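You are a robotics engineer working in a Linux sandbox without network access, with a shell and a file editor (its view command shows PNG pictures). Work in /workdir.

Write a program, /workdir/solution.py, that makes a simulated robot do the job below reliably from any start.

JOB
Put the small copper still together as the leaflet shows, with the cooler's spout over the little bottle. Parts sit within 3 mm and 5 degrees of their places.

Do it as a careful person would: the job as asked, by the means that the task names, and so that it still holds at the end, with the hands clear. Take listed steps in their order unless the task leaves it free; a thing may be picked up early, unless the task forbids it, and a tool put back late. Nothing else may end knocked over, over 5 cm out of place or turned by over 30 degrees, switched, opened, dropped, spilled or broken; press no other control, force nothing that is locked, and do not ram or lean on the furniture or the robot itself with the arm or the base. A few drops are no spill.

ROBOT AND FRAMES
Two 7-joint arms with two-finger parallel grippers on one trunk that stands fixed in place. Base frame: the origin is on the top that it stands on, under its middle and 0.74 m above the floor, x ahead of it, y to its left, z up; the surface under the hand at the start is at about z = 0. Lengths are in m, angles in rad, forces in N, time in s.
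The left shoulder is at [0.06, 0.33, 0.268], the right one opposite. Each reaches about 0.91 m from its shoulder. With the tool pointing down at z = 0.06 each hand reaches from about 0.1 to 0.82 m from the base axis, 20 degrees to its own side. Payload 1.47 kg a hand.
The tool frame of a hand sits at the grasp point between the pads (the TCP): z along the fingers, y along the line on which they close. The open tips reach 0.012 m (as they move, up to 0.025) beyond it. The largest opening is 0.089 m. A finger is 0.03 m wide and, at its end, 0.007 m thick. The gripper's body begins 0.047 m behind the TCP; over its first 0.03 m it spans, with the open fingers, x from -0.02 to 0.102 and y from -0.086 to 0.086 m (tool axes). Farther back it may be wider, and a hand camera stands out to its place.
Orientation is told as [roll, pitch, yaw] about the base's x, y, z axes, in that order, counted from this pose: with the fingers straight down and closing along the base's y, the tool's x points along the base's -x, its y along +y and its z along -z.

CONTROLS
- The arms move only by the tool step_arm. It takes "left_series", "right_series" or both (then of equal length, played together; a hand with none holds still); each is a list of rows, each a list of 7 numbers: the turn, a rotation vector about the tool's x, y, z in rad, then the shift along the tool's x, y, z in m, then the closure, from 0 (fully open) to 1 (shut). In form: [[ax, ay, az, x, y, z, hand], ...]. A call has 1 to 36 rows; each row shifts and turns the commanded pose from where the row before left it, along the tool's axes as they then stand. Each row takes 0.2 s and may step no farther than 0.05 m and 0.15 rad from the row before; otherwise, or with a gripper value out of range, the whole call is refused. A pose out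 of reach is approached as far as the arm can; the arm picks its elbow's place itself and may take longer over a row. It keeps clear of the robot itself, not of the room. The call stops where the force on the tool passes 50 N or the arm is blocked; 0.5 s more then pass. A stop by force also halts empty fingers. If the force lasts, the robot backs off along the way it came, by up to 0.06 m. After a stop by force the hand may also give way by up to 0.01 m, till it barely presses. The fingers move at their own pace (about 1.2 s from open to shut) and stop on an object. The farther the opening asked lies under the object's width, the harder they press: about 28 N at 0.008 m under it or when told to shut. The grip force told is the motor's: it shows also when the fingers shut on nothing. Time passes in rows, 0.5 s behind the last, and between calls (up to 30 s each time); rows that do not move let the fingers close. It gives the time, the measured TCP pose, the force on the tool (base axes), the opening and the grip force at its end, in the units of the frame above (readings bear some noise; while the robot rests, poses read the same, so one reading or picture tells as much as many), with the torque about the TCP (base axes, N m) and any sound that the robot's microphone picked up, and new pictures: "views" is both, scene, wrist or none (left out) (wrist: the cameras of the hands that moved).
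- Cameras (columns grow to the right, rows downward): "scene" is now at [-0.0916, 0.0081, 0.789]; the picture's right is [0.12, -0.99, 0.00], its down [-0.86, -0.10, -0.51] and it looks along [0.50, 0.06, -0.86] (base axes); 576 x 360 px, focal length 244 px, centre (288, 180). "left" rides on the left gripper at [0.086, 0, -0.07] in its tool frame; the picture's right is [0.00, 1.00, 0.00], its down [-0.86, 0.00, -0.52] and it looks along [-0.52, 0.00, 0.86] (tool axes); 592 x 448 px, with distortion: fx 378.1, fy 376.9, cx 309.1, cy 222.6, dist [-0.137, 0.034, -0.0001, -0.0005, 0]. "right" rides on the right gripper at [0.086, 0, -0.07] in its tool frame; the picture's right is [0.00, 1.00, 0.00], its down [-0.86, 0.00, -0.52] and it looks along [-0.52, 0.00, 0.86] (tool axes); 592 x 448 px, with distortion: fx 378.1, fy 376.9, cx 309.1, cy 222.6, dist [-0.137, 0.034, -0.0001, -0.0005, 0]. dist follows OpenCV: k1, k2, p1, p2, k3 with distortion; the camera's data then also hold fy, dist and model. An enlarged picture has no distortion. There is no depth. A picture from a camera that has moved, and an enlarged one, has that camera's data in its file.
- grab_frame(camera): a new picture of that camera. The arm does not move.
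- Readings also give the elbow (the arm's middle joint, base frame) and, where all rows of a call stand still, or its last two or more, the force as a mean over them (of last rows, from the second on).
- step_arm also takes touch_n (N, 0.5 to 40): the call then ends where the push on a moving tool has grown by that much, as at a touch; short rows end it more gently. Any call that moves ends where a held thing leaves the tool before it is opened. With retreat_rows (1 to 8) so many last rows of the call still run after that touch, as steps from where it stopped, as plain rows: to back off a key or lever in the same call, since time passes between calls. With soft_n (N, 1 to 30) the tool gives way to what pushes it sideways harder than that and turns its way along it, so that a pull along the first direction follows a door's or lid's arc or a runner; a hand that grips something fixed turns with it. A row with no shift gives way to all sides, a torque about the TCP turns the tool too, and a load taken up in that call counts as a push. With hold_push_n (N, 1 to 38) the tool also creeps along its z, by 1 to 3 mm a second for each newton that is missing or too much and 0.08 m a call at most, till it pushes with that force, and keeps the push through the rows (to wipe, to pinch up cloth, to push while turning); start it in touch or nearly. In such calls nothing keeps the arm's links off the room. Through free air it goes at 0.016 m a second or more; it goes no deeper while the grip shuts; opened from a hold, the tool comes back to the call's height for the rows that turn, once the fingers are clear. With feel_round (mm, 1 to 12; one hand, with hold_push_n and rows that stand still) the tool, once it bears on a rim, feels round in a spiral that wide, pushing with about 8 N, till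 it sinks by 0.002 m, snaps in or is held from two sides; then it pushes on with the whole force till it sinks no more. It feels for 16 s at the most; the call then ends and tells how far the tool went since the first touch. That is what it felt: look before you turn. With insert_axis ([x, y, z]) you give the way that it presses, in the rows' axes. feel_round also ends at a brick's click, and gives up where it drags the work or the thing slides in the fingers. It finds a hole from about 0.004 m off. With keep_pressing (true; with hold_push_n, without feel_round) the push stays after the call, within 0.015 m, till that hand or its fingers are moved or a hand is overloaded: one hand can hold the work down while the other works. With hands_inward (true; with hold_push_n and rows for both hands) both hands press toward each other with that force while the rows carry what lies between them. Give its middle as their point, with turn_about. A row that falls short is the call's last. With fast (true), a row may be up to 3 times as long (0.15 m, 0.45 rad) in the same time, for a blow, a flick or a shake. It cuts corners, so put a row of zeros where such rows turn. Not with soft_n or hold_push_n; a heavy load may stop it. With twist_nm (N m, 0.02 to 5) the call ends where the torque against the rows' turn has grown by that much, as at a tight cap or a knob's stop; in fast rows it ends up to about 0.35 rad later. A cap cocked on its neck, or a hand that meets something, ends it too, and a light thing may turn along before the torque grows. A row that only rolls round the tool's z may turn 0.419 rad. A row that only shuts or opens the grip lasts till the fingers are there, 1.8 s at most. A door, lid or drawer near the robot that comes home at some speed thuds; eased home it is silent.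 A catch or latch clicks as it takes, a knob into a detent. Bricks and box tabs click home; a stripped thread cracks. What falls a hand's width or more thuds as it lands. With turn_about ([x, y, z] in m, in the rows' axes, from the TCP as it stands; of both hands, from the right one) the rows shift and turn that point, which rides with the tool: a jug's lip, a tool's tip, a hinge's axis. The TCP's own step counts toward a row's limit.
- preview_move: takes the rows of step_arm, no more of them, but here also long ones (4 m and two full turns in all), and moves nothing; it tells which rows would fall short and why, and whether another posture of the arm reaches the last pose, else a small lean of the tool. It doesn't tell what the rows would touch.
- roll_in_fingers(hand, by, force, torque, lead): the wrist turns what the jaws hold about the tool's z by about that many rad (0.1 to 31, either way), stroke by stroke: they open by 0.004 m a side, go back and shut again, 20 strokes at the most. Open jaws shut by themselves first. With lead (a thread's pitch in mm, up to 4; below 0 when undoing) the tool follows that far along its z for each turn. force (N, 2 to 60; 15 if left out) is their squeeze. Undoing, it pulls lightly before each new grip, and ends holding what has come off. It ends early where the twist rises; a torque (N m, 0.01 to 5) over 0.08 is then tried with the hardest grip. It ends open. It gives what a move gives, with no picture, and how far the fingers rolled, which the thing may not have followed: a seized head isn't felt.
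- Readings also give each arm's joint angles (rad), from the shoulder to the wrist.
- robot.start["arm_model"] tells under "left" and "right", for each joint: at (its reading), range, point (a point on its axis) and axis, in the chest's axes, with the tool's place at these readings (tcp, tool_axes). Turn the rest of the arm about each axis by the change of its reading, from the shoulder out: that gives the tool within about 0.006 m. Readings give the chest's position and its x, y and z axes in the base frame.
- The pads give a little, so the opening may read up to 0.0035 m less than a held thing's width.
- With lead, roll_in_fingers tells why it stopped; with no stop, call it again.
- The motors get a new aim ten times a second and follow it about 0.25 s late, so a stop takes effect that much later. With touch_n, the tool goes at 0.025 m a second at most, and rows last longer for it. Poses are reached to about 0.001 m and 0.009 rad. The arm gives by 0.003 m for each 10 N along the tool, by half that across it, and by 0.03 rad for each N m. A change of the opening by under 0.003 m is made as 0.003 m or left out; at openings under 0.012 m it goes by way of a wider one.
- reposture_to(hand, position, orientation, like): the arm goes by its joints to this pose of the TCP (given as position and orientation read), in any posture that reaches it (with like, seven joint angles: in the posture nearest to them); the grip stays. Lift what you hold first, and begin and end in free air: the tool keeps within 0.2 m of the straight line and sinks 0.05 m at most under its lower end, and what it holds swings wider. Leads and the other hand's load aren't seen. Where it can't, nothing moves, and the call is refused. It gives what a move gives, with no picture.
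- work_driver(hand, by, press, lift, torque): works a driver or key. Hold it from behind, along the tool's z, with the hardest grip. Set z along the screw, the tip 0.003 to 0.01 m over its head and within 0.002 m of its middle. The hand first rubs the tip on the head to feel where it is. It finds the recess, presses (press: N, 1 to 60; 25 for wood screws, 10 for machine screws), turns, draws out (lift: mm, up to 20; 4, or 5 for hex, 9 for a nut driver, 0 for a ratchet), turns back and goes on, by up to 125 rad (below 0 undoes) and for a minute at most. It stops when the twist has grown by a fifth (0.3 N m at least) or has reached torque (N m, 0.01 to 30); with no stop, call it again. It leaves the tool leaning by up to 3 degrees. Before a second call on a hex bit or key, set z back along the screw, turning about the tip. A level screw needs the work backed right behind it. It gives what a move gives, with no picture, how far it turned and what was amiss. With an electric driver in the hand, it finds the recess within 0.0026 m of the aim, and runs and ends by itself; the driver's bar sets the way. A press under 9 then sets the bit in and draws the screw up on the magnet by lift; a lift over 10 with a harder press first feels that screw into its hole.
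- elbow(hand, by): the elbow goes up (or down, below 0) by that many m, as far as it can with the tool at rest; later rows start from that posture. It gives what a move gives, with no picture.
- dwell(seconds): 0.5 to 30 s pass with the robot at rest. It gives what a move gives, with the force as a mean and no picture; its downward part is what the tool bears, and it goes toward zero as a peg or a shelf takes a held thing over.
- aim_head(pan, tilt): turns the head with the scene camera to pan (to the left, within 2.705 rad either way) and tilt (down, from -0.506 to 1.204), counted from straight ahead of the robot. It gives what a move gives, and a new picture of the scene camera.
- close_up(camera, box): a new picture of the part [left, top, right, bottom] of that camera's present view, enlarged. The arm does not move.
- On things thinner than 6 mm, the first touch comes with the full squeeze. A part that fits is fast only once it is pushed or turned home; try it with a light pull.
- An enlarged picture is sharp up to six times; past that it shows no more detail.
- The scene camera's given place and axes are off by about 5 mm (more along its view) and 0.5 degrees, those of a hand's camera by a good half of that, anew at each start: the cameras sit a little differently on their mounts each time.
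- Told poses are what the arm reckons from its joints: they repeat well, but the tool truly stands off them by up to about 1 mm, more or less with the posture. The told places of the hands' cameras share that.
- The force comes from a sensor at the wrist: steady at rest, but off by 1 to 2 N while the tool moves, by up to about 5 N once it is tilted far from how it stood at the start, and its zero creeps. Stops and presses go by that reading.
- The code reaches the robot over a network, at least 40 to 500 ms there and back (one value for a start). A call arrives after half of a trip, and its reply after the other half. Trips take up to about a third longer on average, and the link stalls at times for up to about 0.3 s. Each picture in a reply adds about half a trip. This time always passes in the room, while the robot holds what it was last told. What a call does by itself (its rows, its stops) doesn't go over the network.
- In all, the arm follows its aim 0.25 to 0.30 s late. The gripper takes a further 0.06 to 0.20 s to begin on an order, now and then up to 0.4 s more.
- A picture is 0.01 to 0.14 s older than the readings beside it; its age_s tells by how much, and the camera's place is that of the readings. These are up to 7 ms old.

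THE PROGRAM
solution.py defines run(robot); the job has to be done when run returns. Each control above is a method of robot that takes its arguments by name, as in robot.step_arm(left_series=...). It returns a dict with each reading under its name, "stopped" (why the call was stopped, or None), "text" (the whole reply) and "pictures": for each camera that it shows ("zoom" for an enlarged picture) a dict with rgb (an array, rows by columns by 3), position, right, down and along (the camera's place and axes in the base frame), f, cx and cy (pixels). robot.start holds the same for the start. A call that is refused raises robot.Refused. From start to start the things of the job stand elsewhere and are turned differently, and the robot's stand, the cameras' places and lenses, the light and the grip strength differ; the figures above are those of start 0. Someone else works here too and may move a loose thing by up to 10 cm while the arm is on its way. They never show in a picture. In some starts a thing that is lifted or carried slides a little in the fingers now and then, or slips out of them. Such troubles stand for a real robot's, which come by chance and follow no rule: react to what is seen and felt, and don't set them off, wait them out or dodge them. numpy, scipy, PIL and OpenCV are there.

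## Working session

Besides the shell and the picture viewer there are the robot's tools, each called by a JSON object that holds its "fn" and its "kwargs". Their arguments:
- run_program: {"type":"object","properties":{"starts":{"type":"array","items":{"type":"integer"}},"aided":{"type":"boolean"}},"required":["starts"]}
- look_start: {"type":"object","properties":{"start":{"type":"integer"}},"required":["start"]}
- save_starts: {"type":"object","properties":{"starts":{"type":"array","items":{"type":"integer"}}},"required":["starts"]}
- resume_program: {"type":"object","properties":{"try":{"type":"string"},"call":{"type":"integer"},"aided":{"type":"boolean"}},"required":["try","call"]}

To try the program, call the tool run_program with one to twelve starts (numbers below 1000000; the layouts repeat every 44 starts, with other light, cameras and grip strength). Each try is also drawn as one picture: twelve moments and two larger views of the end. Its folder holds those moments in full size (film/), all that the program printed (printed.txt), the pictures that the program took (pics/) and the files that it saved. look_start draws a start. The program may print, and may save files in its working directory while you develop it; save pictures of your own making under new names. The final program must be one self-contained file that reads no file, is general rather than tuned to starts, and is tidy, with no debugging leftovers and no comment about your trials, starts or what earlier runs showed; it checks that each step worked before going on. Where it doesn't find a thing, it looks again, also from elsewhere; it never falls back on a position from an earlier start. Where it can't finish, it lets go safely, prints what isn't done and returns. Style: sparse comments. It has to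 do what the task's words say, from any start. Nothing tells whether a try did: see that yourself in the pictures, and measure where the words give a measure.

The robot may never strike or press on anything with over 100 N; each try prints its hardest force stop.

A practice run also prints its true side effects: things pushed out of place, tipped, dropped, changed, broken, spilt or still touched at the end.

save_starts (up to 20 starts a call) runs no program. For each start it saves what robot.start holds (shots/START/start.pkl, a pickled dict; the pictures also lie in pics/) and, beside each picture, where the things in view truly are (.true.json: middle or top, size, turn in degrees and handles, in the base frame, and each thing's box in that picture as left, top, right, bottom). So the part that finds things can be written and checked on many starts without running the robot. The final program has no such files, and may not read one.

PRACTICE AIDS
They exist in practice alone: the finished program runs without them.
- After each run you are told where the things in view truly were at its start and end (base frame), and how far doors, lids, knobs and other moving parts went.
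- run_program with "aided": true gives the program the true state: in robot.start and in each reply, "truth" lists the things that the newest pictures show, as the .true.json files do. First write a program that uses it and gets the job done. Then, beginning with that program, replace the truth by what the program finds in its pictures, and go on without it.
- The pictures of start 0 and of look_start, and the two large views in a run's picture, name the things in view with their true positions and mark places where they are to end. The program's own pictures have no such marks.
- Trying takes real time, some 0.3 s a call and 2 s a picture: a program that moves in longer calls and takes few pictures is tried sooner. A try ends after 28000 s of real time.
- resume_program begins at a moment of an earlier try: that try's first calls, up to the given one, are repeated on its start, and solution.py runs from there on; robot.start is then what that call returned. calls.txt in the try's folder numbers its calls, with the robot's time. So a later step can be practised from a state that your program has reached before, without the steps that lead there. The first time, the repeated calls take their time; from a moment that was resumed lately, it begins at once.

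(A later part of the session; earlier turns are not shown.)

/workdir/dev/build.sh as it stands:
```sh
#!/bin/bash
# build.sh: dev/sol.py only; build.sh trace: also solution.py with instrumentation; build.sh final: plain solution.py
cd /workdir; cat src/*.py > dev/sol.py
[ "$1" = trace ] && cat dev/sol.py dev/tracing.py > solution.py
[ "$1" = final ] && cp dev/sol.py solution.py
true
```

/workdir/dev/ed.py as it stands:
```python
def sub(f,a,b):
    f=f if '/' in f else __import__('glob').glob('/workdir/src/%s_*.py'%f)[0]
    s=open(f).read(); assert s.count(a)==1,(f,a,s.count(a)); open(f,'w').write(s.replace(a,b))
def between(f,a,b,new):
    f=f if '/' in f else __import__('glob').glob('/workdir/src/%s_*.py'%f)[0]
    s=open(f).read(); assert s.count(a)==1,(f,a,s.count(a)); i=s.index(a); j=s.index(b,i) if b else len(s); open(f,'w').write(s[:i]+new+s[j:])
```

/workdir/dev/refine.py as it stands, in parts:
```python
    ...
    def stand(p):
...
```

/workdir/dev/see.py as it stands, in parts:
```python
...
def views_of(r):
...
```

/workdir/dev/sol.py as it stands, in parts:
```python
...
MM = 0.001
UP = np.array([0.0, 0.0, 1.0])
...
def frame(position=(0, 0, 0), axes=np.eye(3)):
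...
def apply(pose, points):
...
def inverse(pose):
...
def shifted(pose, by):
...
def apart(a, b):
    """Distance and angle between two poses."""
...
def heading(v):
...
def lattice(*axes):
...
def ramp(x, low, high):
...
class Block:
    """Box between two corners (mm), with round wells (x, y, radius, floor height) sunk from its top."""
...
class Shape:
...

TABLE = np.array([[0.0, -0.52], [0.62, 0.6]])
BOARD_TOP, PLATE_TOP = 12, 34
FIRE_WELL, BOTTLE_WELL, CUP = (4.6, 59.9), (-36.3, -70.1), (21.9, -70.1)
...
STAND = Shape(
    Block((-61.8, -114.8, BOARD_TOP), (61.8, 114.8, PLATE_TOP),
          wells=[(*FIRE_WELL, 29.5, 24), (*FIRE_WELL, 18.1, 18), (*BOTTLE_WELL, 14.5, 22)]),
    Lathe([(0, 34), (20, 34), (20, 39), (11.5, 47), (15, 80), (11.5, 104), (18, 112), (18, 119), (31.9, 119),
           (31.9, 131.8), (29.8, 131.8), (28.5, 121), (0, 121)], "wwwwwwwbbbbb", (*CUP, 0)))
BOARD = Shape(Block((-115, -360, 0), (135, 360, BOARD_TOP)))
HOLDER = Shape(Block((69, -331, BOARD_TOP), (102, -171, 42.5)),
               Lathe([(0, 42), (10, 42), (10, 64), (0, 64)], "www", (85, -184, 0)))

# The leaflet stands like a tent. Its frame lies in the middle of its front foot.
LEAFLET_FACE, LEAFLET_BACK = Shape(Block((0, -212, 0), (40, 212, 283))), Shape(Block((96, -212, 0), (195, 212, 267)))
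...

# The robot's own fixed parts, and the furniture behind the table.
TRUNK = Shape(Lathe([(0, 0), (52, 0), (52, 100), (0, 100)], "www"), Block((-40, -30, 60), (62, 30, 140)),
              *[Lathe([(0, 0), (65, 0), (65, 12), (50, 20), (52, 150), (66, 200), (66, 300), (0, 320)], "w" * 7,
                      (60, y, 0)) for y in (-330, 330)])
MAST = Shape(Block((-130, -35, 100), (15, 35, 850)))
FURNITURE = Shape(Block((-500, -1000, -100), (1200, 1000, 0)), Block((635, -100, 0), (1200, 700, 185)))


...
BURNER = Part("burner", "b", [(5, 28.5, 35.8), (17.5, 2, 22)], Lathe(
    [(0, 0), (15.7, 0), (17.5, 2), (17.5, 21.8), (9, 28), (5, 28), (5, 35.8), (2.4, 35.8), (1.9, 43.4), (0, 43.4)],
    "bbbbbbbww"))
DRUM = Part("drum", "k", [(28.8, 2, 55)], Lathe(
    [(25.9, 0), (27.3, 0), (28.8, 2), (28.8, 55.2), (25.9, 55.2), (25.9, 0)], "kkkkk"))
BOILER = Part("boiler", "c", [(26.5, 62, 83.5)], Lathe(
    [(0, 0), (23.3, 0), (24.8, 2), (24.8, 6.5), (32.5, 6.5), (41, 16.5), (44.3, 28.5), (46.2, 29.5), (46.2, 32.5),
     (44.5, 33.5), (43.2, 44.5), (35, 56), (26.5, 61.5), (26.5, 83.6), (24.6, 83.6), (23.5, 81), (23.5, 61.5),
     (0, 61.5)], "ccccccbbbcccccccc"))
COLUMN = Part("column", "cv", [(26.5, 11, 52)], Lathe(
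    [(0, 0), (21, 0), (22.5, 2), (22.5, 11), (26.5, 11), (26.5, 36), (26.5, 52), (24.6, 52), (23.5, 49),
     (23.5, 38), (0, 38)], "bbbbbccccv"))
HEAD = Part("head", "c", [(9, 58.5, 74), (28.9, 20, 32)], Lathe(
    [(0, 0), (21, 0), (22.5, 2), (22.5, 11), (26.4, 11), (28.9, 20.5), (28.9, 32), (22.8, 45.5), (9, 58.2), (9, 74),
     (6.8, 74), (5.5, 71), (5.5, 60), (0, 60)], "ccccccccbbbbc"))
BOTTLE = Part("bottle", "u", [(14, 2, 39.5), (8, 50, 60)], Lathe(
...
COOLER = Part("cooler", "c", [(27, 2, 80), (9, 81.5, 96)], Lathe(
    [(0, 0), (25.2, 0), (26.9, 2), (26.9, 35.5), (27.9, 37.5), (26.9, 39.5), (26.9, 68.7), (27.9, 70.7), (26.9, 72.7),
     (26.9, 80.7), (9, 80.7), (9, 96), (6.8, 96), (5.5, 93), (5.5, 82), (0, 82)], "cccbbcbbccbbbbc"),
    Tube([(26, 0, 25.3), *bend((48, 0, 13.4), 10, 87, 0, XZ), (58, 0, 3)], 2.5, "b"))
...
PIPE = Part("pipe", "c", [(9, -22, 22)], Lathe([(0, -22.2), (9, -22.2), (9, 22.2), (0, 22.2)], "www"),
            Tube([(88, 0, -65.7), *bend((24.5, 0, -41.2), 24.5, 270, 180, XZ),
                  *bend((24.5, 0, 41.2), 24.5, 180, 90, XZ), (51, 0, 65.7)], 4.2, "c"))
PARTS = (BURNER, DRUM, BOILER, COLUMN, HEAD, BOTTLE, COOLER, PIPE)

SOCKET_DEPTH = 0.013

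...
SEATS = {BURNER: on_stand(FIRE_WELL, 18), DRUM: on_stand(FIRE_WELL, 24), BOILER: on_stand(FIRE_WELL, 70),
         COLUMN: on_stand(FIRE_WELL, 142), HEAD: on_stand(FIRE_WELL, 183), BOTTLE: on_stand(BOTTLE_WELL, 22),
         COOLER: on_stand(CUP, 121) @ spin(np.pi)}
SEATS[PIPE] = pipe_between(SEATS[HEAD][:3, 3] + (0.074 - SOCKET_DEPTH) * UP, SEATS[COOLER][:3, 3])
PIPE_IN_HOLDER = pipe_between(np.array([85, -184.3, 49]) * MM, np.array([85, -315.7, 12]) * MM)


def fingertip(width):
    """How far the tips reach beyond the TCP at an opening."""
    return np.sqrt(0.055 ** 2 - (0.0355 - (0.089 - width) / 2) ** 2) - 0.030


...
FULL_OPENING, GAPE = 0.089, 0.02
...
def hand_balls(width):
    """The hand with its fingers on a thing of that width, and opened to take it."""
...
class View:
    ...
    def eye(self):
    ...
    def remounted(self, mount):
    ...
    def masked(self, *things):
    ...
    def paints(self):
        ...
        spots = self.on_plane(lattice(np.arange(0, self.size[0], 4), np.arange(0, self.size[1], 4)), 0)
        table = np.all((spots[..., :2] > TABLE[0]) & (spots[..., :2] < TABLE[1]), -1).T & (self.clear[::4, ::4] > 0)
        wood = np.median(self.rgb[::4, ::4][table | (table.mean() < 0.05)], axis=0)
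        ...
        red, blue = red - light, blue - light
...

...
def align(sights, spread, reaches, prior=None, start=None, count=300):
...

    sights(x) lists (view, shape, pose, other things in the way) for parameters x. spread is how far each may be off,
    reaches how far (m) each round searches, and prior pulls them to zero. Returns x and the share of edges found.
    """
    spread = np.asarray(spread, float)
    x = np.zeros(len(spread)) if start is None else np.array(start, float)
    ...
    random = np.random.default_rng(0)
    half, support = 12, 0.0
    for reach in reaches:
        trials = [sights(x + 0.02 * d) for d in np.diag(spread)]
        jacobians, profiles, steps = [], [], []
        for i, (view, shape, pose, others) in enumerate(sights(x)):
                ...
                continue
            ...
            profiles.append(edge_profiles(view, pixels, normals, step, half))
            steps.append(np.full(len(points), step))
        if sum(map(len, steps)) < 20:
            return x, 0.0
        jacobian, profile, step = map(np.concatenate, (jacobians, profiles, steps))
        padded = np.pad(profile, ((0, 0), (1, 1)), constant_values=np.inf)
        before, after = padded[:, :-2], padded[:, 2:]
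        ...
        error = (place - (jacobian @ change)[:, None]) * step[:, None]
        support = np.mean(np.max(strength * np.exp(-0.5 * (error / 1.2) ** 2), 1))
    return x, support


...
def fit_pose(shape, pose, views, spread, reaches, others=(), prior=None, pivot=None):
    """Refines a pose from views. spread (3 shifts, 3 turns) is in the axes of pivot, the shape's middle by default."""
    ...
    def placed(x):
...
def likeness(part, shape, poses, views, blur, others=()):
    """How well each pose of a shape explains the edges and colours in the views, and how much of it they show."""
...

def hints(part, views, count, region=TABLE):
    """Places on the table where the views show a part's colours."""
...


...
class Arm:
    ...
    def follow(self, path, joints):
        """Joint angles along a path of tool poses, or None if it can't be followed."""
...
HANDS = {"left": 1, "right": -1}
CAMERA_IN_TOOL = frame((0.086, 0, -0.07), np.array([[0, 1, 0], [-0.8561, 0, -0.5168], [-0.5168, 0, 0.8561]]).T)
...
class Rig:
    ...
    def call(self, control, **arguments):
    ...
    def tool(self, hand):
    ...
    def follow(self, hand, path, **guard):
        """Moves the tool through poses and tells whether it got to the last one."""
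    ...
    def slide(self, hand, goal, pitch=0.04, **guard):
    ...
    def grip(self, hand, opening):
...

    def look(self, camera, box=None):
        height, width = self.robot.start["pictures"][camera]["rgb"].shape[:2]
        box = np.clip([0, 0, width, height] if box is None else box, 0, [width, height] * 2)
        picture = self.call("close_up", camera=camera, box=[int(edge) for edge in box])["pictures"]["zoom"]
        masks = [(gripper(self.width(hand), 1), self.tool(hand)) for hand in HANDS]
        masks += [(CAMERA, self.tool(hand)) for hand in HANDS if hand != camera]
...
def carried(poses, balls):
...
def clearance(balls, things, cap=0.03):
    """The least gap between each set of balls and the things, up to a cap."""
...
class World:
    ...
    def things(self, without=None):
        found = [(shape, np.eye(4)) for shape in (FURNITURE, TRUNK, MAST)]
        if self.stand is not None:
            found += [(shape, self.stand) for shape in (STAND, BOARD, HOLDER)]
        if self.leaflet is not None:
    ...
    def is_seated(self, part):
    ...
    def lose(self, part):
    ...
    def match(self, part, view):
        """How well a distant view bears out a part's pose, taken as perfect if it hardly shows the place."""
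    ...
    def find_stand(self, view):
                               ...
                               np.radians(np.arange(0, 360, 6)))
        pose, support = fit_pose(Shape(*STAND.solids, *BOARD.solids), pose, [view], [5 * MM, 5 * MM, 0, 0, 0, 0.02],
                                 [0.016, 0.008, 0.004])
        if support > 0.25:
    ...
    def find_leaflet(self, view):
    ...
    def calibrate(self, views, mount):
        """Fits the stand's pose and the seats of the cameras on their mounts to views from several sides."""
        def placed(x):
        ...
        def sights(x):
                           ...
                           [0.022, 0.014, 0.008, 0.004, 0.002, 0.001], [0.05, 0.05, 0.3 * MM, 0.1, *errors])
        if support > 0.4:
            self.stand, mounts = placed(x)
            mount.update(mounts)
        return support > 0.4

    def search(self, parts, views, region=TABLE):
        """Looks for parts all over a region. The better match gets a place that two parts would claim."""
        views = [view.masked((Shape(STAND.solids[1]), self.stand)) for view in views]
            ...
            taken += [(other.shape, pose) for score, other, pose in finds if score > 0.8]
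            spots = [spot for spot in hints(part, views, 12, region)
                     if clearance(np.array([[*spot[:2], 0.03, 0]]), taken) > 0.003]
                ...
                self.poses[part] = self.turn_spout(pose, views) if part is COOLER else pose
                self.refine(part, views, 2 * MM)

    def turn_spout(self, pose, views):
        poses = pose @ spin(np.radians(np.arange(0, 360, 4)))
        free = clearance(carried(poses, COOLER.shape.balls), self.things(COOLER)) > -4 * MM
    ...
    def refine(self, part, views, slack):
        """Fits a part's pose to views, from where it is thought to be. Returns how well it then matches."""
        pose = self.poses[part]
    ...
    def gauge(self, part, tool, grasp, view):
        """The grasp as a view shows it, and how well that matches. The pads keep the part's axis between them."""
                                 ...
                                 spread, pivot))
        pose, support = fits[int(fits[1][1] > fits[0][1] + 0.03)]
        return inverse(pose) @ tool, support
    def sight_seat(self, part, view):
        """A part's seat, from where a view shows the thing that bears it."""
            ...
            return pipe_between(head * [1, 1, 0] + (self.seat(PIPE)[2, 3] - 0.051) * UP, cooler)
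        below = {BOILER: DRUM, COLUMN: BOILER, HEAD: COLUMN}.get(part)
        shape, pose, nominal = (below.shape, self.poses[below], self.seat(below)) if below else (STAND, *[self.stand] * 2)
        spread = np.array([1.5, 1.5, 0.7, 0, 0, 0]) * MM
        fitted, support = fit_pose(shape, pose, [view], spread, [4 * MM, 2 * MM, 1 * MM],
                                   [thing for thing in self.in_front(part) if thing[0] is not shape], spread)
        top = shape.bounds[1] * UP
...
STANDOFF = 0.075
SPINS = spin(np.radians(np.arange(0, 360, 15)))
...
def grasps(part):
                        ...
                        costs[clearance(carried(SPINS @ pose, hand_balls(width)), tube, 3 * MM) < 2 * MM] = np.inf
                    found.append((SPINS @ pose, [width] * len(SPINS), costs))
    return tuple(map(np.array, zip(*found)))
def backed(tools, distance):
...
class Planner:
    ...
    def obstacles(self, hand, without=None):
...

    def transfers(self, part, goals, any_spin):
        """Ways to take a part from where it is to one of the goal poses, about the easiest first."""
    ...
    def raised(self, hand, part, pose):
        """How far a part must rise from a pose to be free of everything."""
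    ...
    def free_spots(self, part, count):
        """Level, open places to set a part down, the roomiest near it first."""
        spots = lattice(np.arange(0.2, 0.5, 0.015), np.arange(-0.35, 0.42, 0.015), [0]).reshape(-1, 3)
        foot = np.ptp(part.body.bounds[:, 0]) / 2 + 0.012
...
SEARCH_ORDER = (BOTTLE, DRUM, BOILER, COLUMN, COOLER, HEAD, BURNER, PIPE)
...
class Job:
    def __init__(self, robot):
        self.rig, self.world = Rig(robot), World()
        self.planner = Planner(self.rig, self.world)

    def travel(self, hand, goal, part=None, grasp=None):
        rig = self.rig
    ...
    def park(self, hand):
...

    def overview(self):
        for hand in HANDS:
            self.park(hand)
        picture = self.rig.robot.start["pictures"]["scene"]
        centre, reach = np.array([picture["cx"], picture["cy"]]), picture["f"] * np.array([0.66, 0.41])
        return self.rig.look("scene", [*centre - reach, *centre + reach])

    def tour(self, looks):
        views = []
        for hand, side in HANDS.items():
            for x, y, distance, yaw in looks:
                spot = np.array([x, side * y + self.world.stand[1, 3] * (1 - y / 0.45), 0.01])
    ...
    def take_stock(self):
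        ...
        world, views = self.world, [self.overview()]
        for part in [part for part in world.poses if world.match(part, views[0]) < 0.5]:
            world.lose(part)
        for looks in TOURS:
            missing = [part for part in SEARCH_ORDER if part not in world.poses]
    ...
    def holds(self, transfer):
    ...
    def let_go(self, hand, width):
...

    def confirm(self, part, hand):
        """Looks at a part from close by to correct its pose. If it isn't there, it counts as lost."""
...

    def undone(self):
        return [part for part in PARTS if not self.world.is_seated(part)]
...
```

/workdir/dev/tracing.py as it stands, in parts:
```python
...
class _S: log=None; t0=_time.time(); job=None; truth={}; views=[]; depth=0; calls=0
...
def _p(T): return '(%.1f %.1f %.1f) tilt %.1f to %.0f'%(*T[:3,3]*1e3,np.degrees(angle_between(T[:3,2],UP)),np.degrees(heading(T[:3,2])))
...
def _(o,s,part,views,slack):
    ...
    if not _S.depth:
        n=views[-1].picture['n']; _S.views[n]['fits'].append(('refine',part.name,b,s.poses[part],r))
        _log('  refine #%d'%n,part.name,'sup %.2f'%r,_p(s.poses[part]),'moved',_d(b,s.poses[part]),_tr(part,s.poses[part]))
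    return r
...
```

View /tmp/a.png

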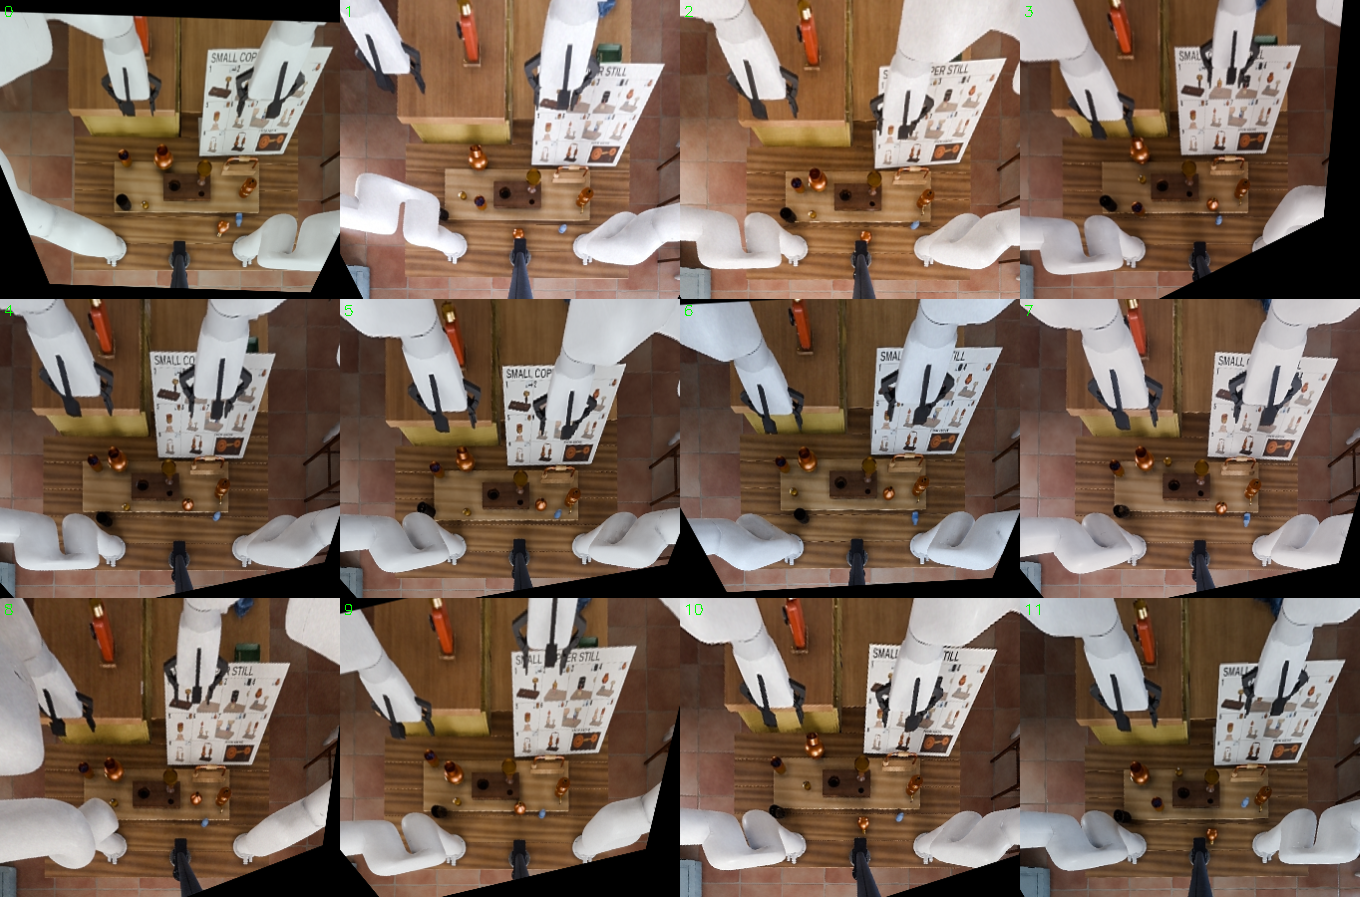

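```bash
cd /workdir/dev; python3 - <<'E'
from ed import *
sub('b','''TABLE = np.array([[0.0, -0.52], [0.62, 0.6]])
''','')
sub('b','(*BOTTLE_WELL, 14.5, 22)','(*BOTTLE_WELL, 14.8, 24)')
sub('b','(29.8, 131.8), (28.5, 121), (0, 121)','(29.8, 131.8), (28.5, 122), (0, 122)')
sub('b','''BOARD = Shape(Block((-115, -360, 0), (135, 360, BOARD_TOP)))
''','''BOARD = Shape(Block((-115, -360, 0), (135, 360, BOARD_TOP)))
TABLE = np.array([[-400, -560], [262, 560]]) * MM
FURNITURE = Shape(Block((-800, -1000, -100), (900, 1000, 0)), Block((266, 10, 0), (900, 600, 140)),
                  Block((480, -1000, 0), (900, 1000, 500)))
''')
sub('b',"# The robot's own fixed parts, and the furniture behind the table.","# The robot's own fixed parts, in the base frame.")
sub('b','''FURNITURE = Shape(Block((-500, -1000, -100), (1200, 1000, 0)), Block((635, -100, 0), (1200, 700, 185)))
''','')
sub('b','(5.5, 60), (0, 60)','(5.5, 58), (0, 58)'); sub('b','(5.5, 82), (0, 82)','(5.5, 80), (0, 80)')
sub('b','SOCKET_DEPTH = 0.013','SOCKET_DEPTH = 0.016')
sub('b','FIRE_WELL, 183','FIRE_WELL, 182.3'); sub('b','BOTTLE_WELL, 22','BOTTLE_WELL, 24'); sub('b','CUP, 121','CUP, 122')
sub('b','-184.3, 49]','-184.3, 49.5]')
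sub('b','''def fingertip''','''BEARERS = {DRUM: BURNER, BOILER: DRUM, COLUMN: BOILER, HEAD: COLUMN}


def fingertip''')
sub('b','''12]) * MM)


BEARERS''','''12]) * MM)
BEARERS''')
sub('b','BEARERS = {DRUM: BURNER, BOILER: DRUM, COLUMN: BOILER, HEAD: COLUMN}','BENEATH = {DRUM: BURNER, BOILER: DRUM, COLUMN: BOILER, HEAD: COLUMN}')
sub('c',"table = np.all((spots[..., :2] > TABLE[0]) & (spots[..., :2] < TABLE[1]), -1).T &","table = np.all(np.abs(spots[..., :2] - (0.3, 0.05)) < (0.3, 0.55), -1).T &")
sub('c','''Returns x and the share of edges found.
''','''Returns x and the share of edges found
    in each sight.
''')
sub('c','''        jacobians, profiles, steps = [], [], []''','''        jacobians, profiles, steps, owners = [], [], [], []''')
sub('c','''            steps.append(np.full(len(points), step))
        if sum(map(len, steps)) < 20:
            return x, 0.0
        jacobian, profile, step = map(np.concatenate, (jacobians, profiles, steps))''','''            steps.append(np.full(len(points), step))
            owners.append(np.full(len(points), i))
        if sum(map(len, steps)) < 20:
            return x, 0 * support
        jacobian, profile, step, owner = map(np.concatenate, (jacobians, profiles, steps, owners))''')
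sub('c',"half, support = 12, 0.0","half, support = 12, np.zeros(len(sights(x)))")
sub('c',"        support = np.mean(np.max(strength * np.exp(-0.5 * (error / 1.2) ** 2), 1))","""        found = np.max(strength * np.exp(-0.5 * (error / 1.2) ** 2), 1)
        support = np.bincount(owner, found, len(support)) / (np.bincount(owner, None, len(support)) + 5)""")
sub('d',"def hints(part, views, count, region=TABLE):","def hints(part, views, count, region):")
sub('g','''        found = [(shape, np.eye(4)) for shape in (FURNITURE, TRUNK, MAST)]
        if self.stand is not None:
            found += [(shape, self.stand) for shape in (STAND, BOARD, HOLDER)]''','''        found = [(TRUNK, np.eye(4)), (MAST, np.eye(4))]
        if self.stand is not None:
            found += [(shape, self.stand) for shape in (FURNITURE, STAND, BOARD, HOLDER)]''')
sub('g','''        pose, support = fit_pose(Shape(*STAND.solids, *BOARD.solids), pose, [view], [5 * MM, 5 * MM, 0, 0, 0, 0.02],
                                 [0.016, 0.008, 0.004])''','''        pose, (support,) = fit_pose(Shape(*STAND.solids, *BOARD.solids), pose, [view],
                                    [5 * MM, 5 * MM, 0, 0, 0, 0.02], [0.016, 0.008, 0.004])''')
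sub('g','''        if support > 0.4:
            self.stand, mounts = placed(x)
            mount.update(mounts)
        return support > 0.4''','''        good = np.median(support) > 0.35
        if good:
            self.stand, mounts = placed(x)
            mount.update(mounts)
        return good''')
sub('g','''    def search(self, parts, views, region=TABLE):
        """Looks for parts all over a region.''','''    def search(self, parts, views):
        """Looks for parts all over the table.''')
sub('g',"hints(part, views, 12, region)","hints(part, views, 12, TABLE + self.stand[:2, 3])")
sub('g','''                self.refine(part, views, 2 * MM)
''','''                self.refine(part, views, 2 * MM)
                if likeness(part, part.body, self.poses[part][None], views, 2)[0] < 0.62:
                    del self.poses[part]
''')
sub('g','Returns how well it then matches."""','Returns how well each then matches."""')
sub('g',"pose, support = fits[int(fits[1][1] > fits[0][1] + 0.03)]","pose, (support,) = fits[int(fits[1][1][0] > fits[0][1][0] + 0.03)]")
between('g','''        below = {BOILER: DRUM''',"        spread = np.array([1.5","""        shape, pose, nominal = STAND, self.stand, self.stand
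        if part in (BOILER, COLUMN, HEAD):
            below = BENEATH[part]
            shape, pose, nominal = below.shape, self.poses[below], self.seat(below)
""")
sub('g',"fitted, support = fit_pose(shape, pose, [view], spread, [4 * MM, 2 * MM, 1 * MM],\n                                   [thing","fitted, (support,) = fit_pose(shape, pose, [view], spread, [4 * MM, 2 * MM, 1 * MM],\n                                      [thing")
sub('h',"lattice(np.arange(0.2, 0.5, 0.015), np.arange(-0.35, 0.42, 0.015), [0]).reshape(-1, 3)","apply(self.world.stand, lattice(np.arange(-0.15, 0.18, 0.015), np.arange(-0.42, 0.42, 0.015),\n                                                [0]).reshape(-1, 3)) * [1, 1, 0]")
sub('h','''                    found.append((SPINS @ pose''','''                    if part is COOLER:
                        eyes = apply(SPINS @ pose, CAMERA_IN_TOOL[None, :3, 3])[:, 0]
                        costs += 0.8 * ramp(np.abs(heading(eyes)), 1.8, 2.2)
                    found.append((SPINS @ pose''')
sub('f','''    def look(self, camera, box=None):
        height, width = self.robot.start["pictures"][camera]["rgb"].shape[:2]
        box = np.clip([0, 0, width, height] if box is None else box, 0, [width, height] * 2)
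        picture = self.call("close_up", camera=camera, box=[int(edge) for edge in box])["pictures"]["zoom"]
''','''    def look(self, camera, zoom=1.0, toward=(0, 0)):
        """A view through a camera, enlarged about a direction given as the slopes right and down from its axis."""
        whole = self.robot.start["pictures"][camera]
        size = np.array(whole["rgb"].shape[1::-1])
        reach = size / (2 * zoom)
        middle = np.clip([whole["cx"], whole["cy"]] + whole["f"] * np.array(toward), reach, size - reach)
        box = np.rint([*middle - reach, *middle + reach]).astype(int).tolist()
        picture = self.call("close_up", camera=camera, box=box)["pictures"]["zoom"]
''')
between('i','    def overview(self):','    def tour(','''    def overview(self):
        for hand in HANDS:
            self.park(hand)
        self.scene = self.rig.look("scene", 244 * 1.8 / self.rig.robot.start["pictures"]["scene"]["f"])
        return self.scene

    def scene_close_up(self, point, zoom):
        local = apply(inverse(self.scene.pose), point)
        return self.rig.look("scene", zoom, local[:2] / local[2])

''')
sub('i','''        self.planner = Planner(self.rig, self.world)
''','''        self.planner = Planner(self.rig, self.world)
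        self.scene = None
''')
sub('i','''        for part in [part for part in world.poses if world.match(part, views[0]) < 0.5]:
            world.lose(part)
''','''        covered = set()
        for part in reversed(PARTS):
            if part in world.poses and part not in covered and world.match(part, views[0]) < 0.6:
                world.lose(part)
            if part in BENEATH and world.is_seated(part):
                covered.add(BENEATH[part])
''')
between('i','    def confirm(self','    def undone(','''    def confirm(self, part, views):
        """Corrects a part's pose from views, the closest first. If it isn't about there, it counts as lost."""
        world, before = self.world, self.world.poses[part]
        support = world.refine(part, views, 2 * MM)
        middle = frame(part.shape.middle)
        gap, angle = apart(before @ middle, world.poses[part] @ middle)
        if support[0] > 0.3 and gap < 6 * MM and angle < 0.15:
            return True
        world.poses[part] = before
        world.lose(part)
        return False

    def take(self, transfer, path):
        rig, part, hand = self.rig, transfer.part, transfer.hand
        rig.grip(hand, transfer.width + GAPE)
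        if not (rig.follow(hand, path) and self.confirm(part, [rig.look(hand), self.scene])):
            return False
        pick = self.world.poses[part] @ transfer.grasp
        rig.slide(hand, backed(pick, STANDOFF - 0.01))
        if rig.slide(hand, pick, touch_n=5):
            rig.grip(hand, 0)
            if self.holds(transfer):
                return True
        self.let_go(hand, transfer.width)
        return False

    def lower(self, hand, place):
        """Lowers the held part till it bears on something, and tells whether that is at its place."""
        rig = self.rig
        if rig.slide(hand, shifted(place, 0.019 * UP), touch_n=5):
            rig.slide(hand, shifted(place, -0.006 * UP), pitch=1.5 * MM, touch_n=4)
        return rig.tool(hand)[2, 3] - place[2, 3] < 3 * MM

    def bring(self, transfer, goal):
        """Carries the held part to a pose and lowers it there, looking how it sits in the fingers before each try."""
        rig, world, part, hand = self.rig, self.world, transfer.part, transfer.hand
        onto_seat = apart(goal, world.seat(part))[0] < 1 * MM
        rise = self.planner.raised(hand, part, goal)
        if not self.travel(hand, shifted(goal @ transfer.grasp, rise), part, transfer.grasp):
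            return False
        for _ in range(3):
            if not self.holds(transfer):
                return False
            view = rig.look(hand)
            grasp, support = world.gauge(part, rig.tool(hand), transfer.grasp, view)
            if support < 0.3:
                return False
            transfer.grasp = grasp
            if onto_seat:
                seat = world.sight_seat(part, view.masked((part.shape, rig.tool(hand) @ inverse(grasp))))
                goal = frame(seat[:3, 3], (goal if part.round else seat)[:3, :3])
            place = goal @ grasp
            if not self.planner.has_room(transfer, place):
                return False
            rig.slide(hand, shifted(place, rise))
            if self.lower(hand, place) or not onto_seat:
                return True
            rig.slide(hand, shifted(place, rise))
        return False

    def put(self, transfer):
        """Takes the held part to its goal, or else back, and looks how it stands there."""
        rig, world, part, hand = self.rig, self.world, transfer.part, transfer.hand
        origin = world.poses.pop(part)
        rig.slide(hand, shifted(rig.aim[hand], self.planner.raised(hand, part, origin)))
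        if not any(self.holds(transfer) and self.bring(transfer, goal) for goal in (transfer.goal, origin)):
            if rig.width(hand) > 2 * MM:
                rig.slide(hand, shifted(rig.aim[hand], -rig.aim[hand][2, 3] * UP), pitch=3 * MM, touch_n=4)
        world.poses[part] = rig.tool(hand) @ inverse(transfer.grasp)
        self.let_go(hand, transfer.width)
        view = rig.look(hand)
        self.park(hand)
        self.confirm(part, [view, self.scene_close_up(apply(world.poses[part], part.shape.middle), 5)])

''')
sub('h','''    def transfers(self''','''    def has_room(self, transfer, tool):
        balls = carried(tool, hand_balls(transfer.width))
        return clearance(balls, self.obstacles(transfer.hand, transfer.part)) > -1 * MM

    def transfers(self''')
t='/workdir/dev/tracing.py'
sub(t,"part.name,'sup %.2f'%r,_p(s.poses[part])","part.name,'sup',*['%.2f'%x for x in r],_p(s.poses[part])")
sub(t,"n=views[-1].picture['n']; _S.views[n]['fits'].append(('refine',part.name,b,s.poses[part],r))","n=views[0].picture['n']\n        for v in views: _S.views[v.picture['n']]['fits'].append(('refine',part.name,b,s.poses[part],r))")
E
cd ..; bash dev/build.sh trace; cat > dev/chk.py <<'E'
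from see import *
D=views_of('012:5'); V=[d['view'] for d in D[:9]]; w=World(); m={c:np.eye(4) for c in V[0].mount}
V=[v.remounted(m) for v in V]
print(w.find_stand(V[0]),w.find_leaflet(V[0]),w.calibrate(V,m)); w.poses[PIPE]=w.stand@PIPE_IN_HOLDER; w.search(SEARCH_ORDER[:-1],V); print([p.name for p in w.poses])
E
python3 dev/chk.py; rm runs/*/world.pkl; python3 dev/plan1.py 1 | tail -9
```

```text
True True True
['pipe', 'drum', 'head', 'boiler', 'column', 'cooler', 'bottle', 'burner']
 runs/010_start8
  burner tilt   0 1.9s l w10 c2.2 pick (251 -105 65) lean 0 to 87 cam 1 place (309 125 70) lean 0 to -180 cam 0
  drum   tilt   2 1.5s l w58 c3.3 pick (167 381 48) lean 28 to 37 cam 36 place (317 129 71) lean 30 to 30 cam 30
  boiler tilt   0 0.4s l w53 c1.4 pick (354 283 96) lean 0 to -0 cam 11 place (309 125 153) lean 0 to -180 cam 15
  column tilt   6 1.6s l w53 c1.5 pick (332 385 57) lean 19 to 22 cam 4 place (314 128 188) lean 15 to 30 cam 30
  head   tilt   0 0.6s l w18 c1.0 pick (431 102 94) lean 0 to 26 cam -146 place (309 125 265) lean 0 to -180 cam -150
  bottle tilt   1 2.6s l w16 c1.7 pick (167 -178 72) lean 1 to -113 cam -176 place (268 -5 96) lean 0 to -180 cam -180
  cooler tilt   1 2.2s l w54 c1.6 pick (280 -245 70) lean 14 to 90 cam -90 place (326 1 181) lean 15 to 90 cam -90
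  pipe   tilt   8 0.2s r w18 c1.3 pick (390 -185 112) lean 0 to 119 cam 90 place (318 60 303) lean 0 to 126 cam 98
```

{"fn": "run_program", "kwargs": {"starts": [0,1,2,5,8,14,19,25,34,38], "aided": true}}

```text
start 0: the program ran to its end; ended at 706 s after 381 calls; force stops 0; side effects: none; picture: runs/013_start0/film.png
truly, at the start (base frame, m): spirit burner middle [0.528, 0.315, 0.017], turned 97.0 degrees; fire drum middle [0.223, 0.342, 0.035], turned 36.0 degrees; copper boiler middle [0.512, 0.156, 0.048], turned -85.0 degrees; brass lavender column middle [0.477, 0.056, 0.038], turned 112.0 degrees; copper onion head middle [0.328, -0.201, 0.049], turned 138.0 degrees; little bottle middle [0.2, -0.256, 0.014], turned 87.0 degrees; copper cooler middle [0.313, -0.3, 0.06], turned -90.0 degrees; swan neck pipe middle [0.44, -0.235, 0.061], turned -90.0 degrees; still leaflet middle [0.619, -0.303, 0.133], turned -88.0 degrees; still stand middle [0.355, 0.015, 0.072], turned -90.0 degrees; still board middle [0.365, 0.015, 0.032], turned -90.0 degrees
truly, at the end (base frame, m): spirit burner middle [0.36, 0.075, 0.04], turned 9.0 degrees; fire drum middle [0.36, 0.075, 0.052], turned 81.0 degrees; copper boiler middle [0.359, 0.074, 0.112], turned -75.0 degrees; brass lavender column middle [0.359, 0.073, 0.168], turned 107.0 degrees; copper onion head middle [0.359, 0.073, 0.219], turned 144.0 degrees; little bottle middle [0.319, -0.056, 0.054], turned -67.0 degrees; copper cooler middle [0.36, -0.055, 0.17], turned -90.0 degrees; swan neck pipe middle [0.44, -0.235, 0.061], turned -90.0 degrees
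truly, parts that move: fruit cabinet fifth third drawer slides from 0 (shut) to 296 (open) mm: 0 at the start, 0 to 0 on the way, 0 at the end; egg timer dial turns from 0 (shut) to 300 (open) degrees: 0 at the start, 0 to 0 on the way, 0 at the end
Not in place: cooler, pipe

start 1: the program did not end by itself; ended at 63 s after 34 calls; force stops 0; side effects: none; picture: runs/013_start1/film.png
truly, at the start (base frame, m): spirit burner middle [0.267, 0.168, 0.034], turned 146.0 degrees; fire drum middle [0.27, 0.266, 0.04], turned -84.0 degrees; copper boiler middle [0.477, 0.077, 0.054], turned 91.0 degrees; brass lavender column middle [0.48, 0.26, 0.038], turned 145.0 degrees; copper onion head middle [0.152, -0.208, 0.024], turned 64.0 degrees; little bottle middle [0.2, -0.294, 0.014], turned 88.0 degrees; copper cooler middle [0.346, -0.332, 0.06], turned 40.0 degrees; swan neck pipe middle [0.44, -0.285, 0.061], turned -90.0 degrees; still stand middle [0.355, -0.035, 0.072], turned -90.0 degrees; still board middle [0.365, -0.035, 0.032], turned -90.0 degrees; still leaflet middle [0.63, -0.307, 0.133], turned -88.0 degrees
truly, at the end (base frame, m): spirit burner middle [0.267, 0.168, 0.034], turned 146.0 degrees; fire drum middle [0.27, 0.266, 0.04], turned -84.0 degrees; copper boiler middle [0.477, 0.077, 0.054], turned 91.0 degrees; brass lavender column middle [0.48, 0.26, 0.038], turned 145.0 degrees; copper onion head middle [0.152, -0.208, 0.024], turned 64.0 degrees; little bottle middle [0.2, -0.294, 0.014], turned 88.0 degrees; copper cooler middle [0.346, -0.332, 0.06], turned 40.0 degrees; swan neck pipe middle [0.44, -0.285, 0.061], turned -90.0 degrees

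start 2: the program did not end by itself; ended at 66 s after 34 calls; force stops 0; side effects: none; picture: runs/013_start2/film.png
truly, at the start (base frame, m): spirit burner middle [0.3, 0.281, 0.034], turned -62.0 degrees; fire drum middle [0.206, 0.387, 0.034], turned -160.0 degrees; copper boiler middle [0.463, 0.204, 0.048], turned 177.0 degrees; brass lavender column middle [0.255, 0.189, 0.038], turned 9.0 degrees; copper onion head middle [0.103, 0.008, 0.024], turned 86.0 degrees; little bottle middle [0.142, -0.208, 0.03], turned 72.0 degrees; copper cooler middle [0.263, -0.3, 0.06], turned -90.0 degrees; swan neck pipe middle [0.39, -0.235, 0.061], turned -90.0 degrees; still stand middle [0.305, 0.015, 0.072], turned -90.0 degrees; still board middle [0.315, 0.015, 0.032], turned -90.0 degrees; still leaflet middle [0.564, -0.267, 0.133], turned -90.0 degrees; egg timer dial middle [0.85, 0.238, 0.184], turned to 0.0 degrees (shut 0.0, open 300.0); fruit cabinet fifth third drawer middle [0.75, 0.364, -0.05], slid to 0.0 (shut 0.0, open 0.296)
truly, at the end (base frame, m): spirit burner middle [0.3, 0.281, 0.034], turned -62.0 degrees; fire drum middle [0.206, 0.387, 0.034], turned -160.0 degrees; copper boiler middle [0.463, 0.204, 0.048], turned 177.0 degrees; brass lavender column middle [0.255, 0.189, 0.038], turned 9.0 degrees; copper onion head middle [0.103, 0.008, 0.024], turned 86.0 degrees; little bottle middle [0.142, -0.208, 0.03], turned 72.0 degrees; copper cooler middle [0.263, -0.3, 0.06], turned -90.0 degrees; swan neck pipe middle [0.39, -0.235, 0.061], turned -90.0 degrees
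truly, parts that move: egg timer dial turns from 0 (shut) to 300 (open) degrees: 0 at the start, 0 to 0 on the way, 0 at the end; fruit cabinet fifth third drawer slides from 0 (shut) to 296 (open) mm: 0 at the start, 0 to 0 on the way, 0 at the end

start 5: the program ran to its end; ended at 549 s after 250 calls; force stops 0; side effects: none; picture: runs/013_start5/film.png
truly, at the start (base frame, m): spirit burner middle [0.205, 0.15, 0.034], turned -2.0 degrees; fire drum middle [0.214, 0.327, 0.04], turned 64.0 degrees; copper boiler middle [0.343, 0.268, 0.054], turned 5.0 degrees; brass lavender column middle [0.457, 0.368, 0.033], turned -94.0 degrees; copper onion head middle [0.23, -0.118, 0.049], turned -15.0 degrees; little bottle middle [0.176, -0.223, 0.03], turned -70.0 degrees; copper cooler middle [0.263, -0.25, 0.06], turned -90.0 degrees; swan neck pipe middle [0.39, -0.185, 0.061], turned -90.0 degrees; still leaflet middle [0.582, -0.213, 0.133], turned -89.0 degrees; still stand middle [0.305, 0.065, 0.072], turned -90.0 degrees; still board middle [0.315, 0.065, 0.032], turned -90.0 degrees
truly, at the end (base frame, m): fire drum middle [0.31, 0.124, 0.052], turned 36.0 degrees; copper boiler middle [0.309, 0.123, 0.112], turned 1.0 degrees; brass lavender column middle [0.309, 0.124, 0.168], turned -81.0 degrees; copper onion head middle [0.31, 0.125, 0.219], turned -15.0 degrees; little bottle middle [0.173, -0.223, 0.03], turned -70.0 degrees; copper cooler middle [0.263, -0.25, 0.06], turned -90.0 degrees; swan neck pipe middle [0.39, -0.185, 0.061], turned -90.0 degrees
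truly, parts that move: fruit cabinet fifth third drawer slides from 0 (shut) to 296 (open) mm: 0 at the start, 0 to 0 on the way, 0 at the end
Not in place: bottle, cooler, pipe

start 8: the program ran to its end; ended at 396 s after 155 calls; force stops 0; side effects: none; picture: runs/013_start8/film.png
truly, at the start (base frame, m): spirit burner middle [0.251, -0.105, 0.034], turned -169.0 degrees; fire drum middle [0.16, 0.376, 0.028], turned 84.0 degrees; copper boiler middle [0.354, 0.283, 0.054], turned 100.0 degrees; brass lavender column middle [0.327, 0.384, 0.038], turned -115.0 degrees; copper onion head middle [0.431, 0.102, 0.049], turned -121.0 degrees; little bottle middle [0.168, -0.177, 0.03], turned -109.0 degrees; copper cooler middle [0.263, -0.25, 0.06], turned -90.0 degrees; swan neck pipe middle [0.39, -0.185, 0.061], turned -90.0 degrees; still leaflet middle [0.576, -0.201, 0.133], turned -89.0 degrees; still stand middle [0.305, 0.065, 0.072], turned -90.0 degrees; still board middle [0.315, 0.065, 0.032], turned -90.0 degrees
truly, at the end (base frame, m): spirit burner middle [0.233, -0.175, 0.034], turned -161.0 degrees; copper boiler middle [0.354, 0.283, 0.054], turned 100.0 degrees; brass lavender column middle [0.327, 0.384, 0.038], turned -115.0 degrees; copper onion head middle [0.431, 0.102, 0.049], turned -121.0 degrees; little bottle middle [0.168, -0.177, 0.03], turned -109.0 degrees; copper cooler middle [0.263, -0.25, 0.06], turned -90.0 degrees; swan neck pipe middle [0.39, -0.185, 0.061], turned -90.0 degrees
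Not in place: burner, drum, boiler, column, head, bottle, cooler, pipe

start 14: the program ran to its end; ended at 642 s after 324 calls; force stops 0; side effects: none; picture: runs/013_start14/film.png
truly, at the start (base frame, m): spirit burner middle [0.25, 0.275, 0.034], turned 44.0 degrees; fire drum middle [0.179, 0.419, 0.034], turned -20.0 degrees; copper boiler middle [0.463, 0.206, 0.048], turned -10.0 degrees; brass lavender column middle [0.348, 0.378, 0.038], turned -23.0 degrees; copper onion head middle [0.428, 0.105, 0.049], turned 76.0 degrees; little bottle middle [0.171, -0.222, 0.03], turned -55.0 degrees; copper cooler middle [0.263, -0.25, 0.06], turned -90.0 degrees; swan neck pipe middle [0.39, -0.185, 0.061], turned -90.0 degrees; still stand middle [0.305, 0.065, 0.072], turned -90.0 degrees; still board middle [0.315, 0.065, 0.032], turned -90.0 degrees; still leaflet middle [0.578, -0.259, 0.133], turned -89.0 degrees; egg timer dial middle [0.85, 0.288, 0.184], turned to 0.0 degrees (shut 0.0, open 300.0)
truly, at the end (base frame, m): fire drum middle [0.309, 0.123, 0.052], turned 0.0 degrees; copper boiler middle [0.309, 0.123, 0.112], turned 38.0 degrees; brass lavender column middle [0.308, 0.123, 0.168], turned -19.0 degrees; copper onion head middle [0.308, 0.123, 0.219], turned 86.0 degrees; little bottle middle [0.268, -0.004, 0.054], turned 76.0 degrees; copper cooler middle [0.31, -0.006, 0.17], turned -88.0 degrees; swan neck pipe middle [0.317, 0.06, 0.251], turned -82.0 degrees
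truly, parts that move: egg timer dial turns from 0 (shut) to 300 (open) degrees: 0 at the start, 0 to 0 on the way, 0 at the end; fruit cabinet fifth third drawer slides from 0 (shut) to 296 (open) mm: 0 at the start, 0 to 0 on the way, 0 at the end
The still is assembled.

start 19: the program ran to its end; ended at 591 s after 275 calls; force stops 0; side effects: none; picture: runs/013_start19/film.png
truly, at the start (base frame, m): spirit burner middle [0.172, 0.243, 0.026], turned 145.0 degrees; fire drum middle [0.225, 0.438, 0.036], turned 21.0 degrees; copper boiler middle [0.36, 0.266, 0.054], turned -73.0 degrees; brass lavender column middle [0.394, 0.395, 0.038], turned -10.0 degrees; copper onion head middle [0.112, -0.002, 0.028], turned -85.0 degrees; little bottle middle [0.164, -0.191, 0.03], turned 141.0 degrees; copper cooler middle [0.263, -0.25, 0.06], turned -90.0 degrees; swan neck pipe middle [0.39, -0.185, 0.061], turned -90.0 degrees; still leaflet middle [0.569, -0.16, 0.133], turned -94.0 degrees; still stand middle [0.305, 0.065, 0.072], turned -90.0 degrees; still board middle [0.315, 0.065, 0.032], turned -90.0 degrees; egg timer dial middle [0.85, 0.288, 0.184], turned to 0.0 degrees (shut 0.0, open 300.0)
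truly, at the end (base frame, m): fire drum middle [0.31, 0.125, 0.052], turned -14.0 degrees; copper boiler middle [0.31, 0.125, 0.112], turned -72.0 degrees; brass lavender column middle [0.309, 0.125, 0.168], turned -6.0 degrees; copper onion head middle [0.309, 0.125, 0.219], turned 6.0 degrees; little bottle middle [0.269, -0.006, 0.054], turned -97.0 degrees; copper cooler middle [0.31, -0.004, 0.17], turned -90.0 degrees; swan neck pipe middle [0.319, 0.061, 0.251], turned -82.0 degrees
truly, parts that move: egg timer dial turns from 0 (shut) to 300 (open) degrees: 0 at the start, 0 to 0 on the way, 0 at the end; fruit cabinet fifth third drawer slides from 0 (shut) to 296 (open) mm: 0 at the start, 0 to 0 on the way, 0 at the end
The still is assembled.

start 25: the program did not end by itself; ended at 60 s after 34 calls; force stops 0; side effects: none; picture: runs/013_start25/film.png
truly, at the start (base frame, m): spirit burner middle [0.334, 0.297, 0.034], turned 8.0 degrees; fire drum middle [0.199, 0.322, 0.028], turned 108.0 degrees; copper boiler middle [0.42, 0.255, 0.054], turned -90.0 degrees; brass lavender column middle [0.549, 0.382, 0.026], turned -99.0 degrees; copper onion head middle [0.292, -0.104, 0.049], turned -93.0 degrees; little bottle middle [0.225, -0.14, 0.03], turned -105.0 degrees; copper cooler middle [0.313, -0.25, 0.06], turned -90.0 degrees; swan neck pipe middle [0.44, -0.185, 0.061], turned -90.0 degrees; still stand middle [0.355, 0.065, 0.072], turned -90.0 degrees; still board middle [0.365, 0.065, 0.032], turned -90.0 degrees; still leaflet middle [0.633, -0.196, 0.133], turned -89.0 degrees
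truly, at the end (base frame, m): spirit burner middle [0.334, 0.297, 0.034], turned 8.0 degrees; fire drum middle [0.199, 0.322, 0.028], turned 108.0 degrees; copper boiler middle [0.42, 0.255, 0.054], turned -90.0 degrees; brass lavender column middle [0.549, 0.382, 0.026], turned -99.0 degrees; copper onion head middle [0.292, -0.104, 0.049], turned -93.0 degrees; little bottle middle [0.225, -0.14, 0.03], turned -105.0 degrees; copper cooler middle [0.313, -0.25, 0.06], turned -90.0 degrees; swan neck pipe middle [0.44, -0.185, 0.061], turned -90.0 degrees

start 34: the program did not end by itself; ended at 10 s after 6 calls; force stops 0; side effects: none; picture: runs/013_start34/film.png
truly, at the start (base frame, m): spirit burner middle [0.336, 0.235, 0.034], turned -163.0 degrees; fire drum middle [0.254, 0.349, 0.04], turned 119.0 degrees; copper boiler middle [0.477, 0.212, 0.054], turned 67.0 degrees; brass lavender column middle [0.476, 0.334, 0.038], turned -72.0 degrees; copper onion head middle [0.323, -0.287, 0.049], turned -178.0 degrees; little bottle middle [0.193, -0.21, 0.014], turned 90.0 degrees; copper cooler middle [0.166, -0.008, 0.024], turned -95.0 degrees; swan neck pipe middle [0.44, -0.235, 0.061], turned -90.0 degrees; still stand middle [0.355, 0.015, 0.072], turned -90.0 degrees; still board middle [0.365, 0.015, 0.032], turned -90.0 degrees; still leaflet middle [0.612, -0.319, 0.133], turned -90.0 degrees
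truly, at the end (base frame, m): spirit burner middle [0.336, 0.235, 0.034], turned -163.0 degrees; fire drum middle [0.254, 0.349, 0.04], turned 119.0 degrees; copper boiler middle [0.477, 0.212, 0.054], turned 67.0 degrees; brass lavender column middle [0.476, 0.334, 0.038], turned -72.0 degrees; copper onion head middle [0.323, -0.287, 0.049], turned -178.0 degrees; little bottle middle [0.193, -0.21, 0.014], turned 90.0 degrees; copper cooler middle [0.166, -0.008, 0.024], turned -95.0 degrees; swan neck pipe middle [0.44, -0.235, 0.061], turned -90.0 degrees

start 38: the program ran to its end; ended at 398 s after 147 calls; force stops 0; side effects: none; picture: runs/013_start38/film.png
truly, at the start (base frame, m): spirit burner middle [0.458, 0.211, 0.026], turned -166.0 degrees; fire drum middle [0.201, 0.392, 0.034], turned -80.0 degrees; copper boiler middle [0.245, 0.202, 0.054], turned -156.0 degrees; brass lavender column middle [0.349, 0.349, 0.038], turned -104.0 degrees; copper onion head middle [0.255, -0.155, 0.049], turned -90.0 degrees; little bottle middle [0.156, -0.263, 0.014], turned 90.0 degrees; copper cooler middle [0.124, -0.142, 0.024], turned -86.0 degrees; swan neck pipe middle [0.39, -0.235, 0.061], turned -90.0 degrees; still stand middle [0.305, 0.015, 0.072], turned -90.0 degrees; still board middle [0.315, 0.015, 0.032], turned -90.0 degrees; still leaflet middle [0.575, -0.265, 0.133], turned -87.0 degrees
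truly, at the end (base frame, m): spirit burner middle [0.31, 0.075, 0.04], turned -139.0 degrees; fire drum middle [0.309, 0.074, 0.052], turned -61.0 degrees; copper boiler middle [0.242, 0.201, 0.054], turned -156.0 degrees; brass lavender column middle [0.349, 0.349, 0.038], turned -104.0 degrees; copper onion head middle [0.255, -0.155, 0.049], turned -90.0 degrees; little bottle middle [0.156, -0.263, 0.014], turned 90.0 degrees; copper cooler middle [0.124, -0.142, 0.024], turned -86.0 degrees; swan neck pipe middle [0.39, -0.235, 0.061], turned -90.0 degrees
truly, parts that move: fruit cabinet fifth third drawer slides from 0 (shut) to 296 (open) mm: 0 at the start, 0 to 0 on the way, 0 at the end; egg timer dial turns from 0 (shut) to 300 (open) degrees: 0 at the start, 0 to 0 on the way, 0 at the end
Not in place: boiler, column, head, bottle, cooler, pipe
```

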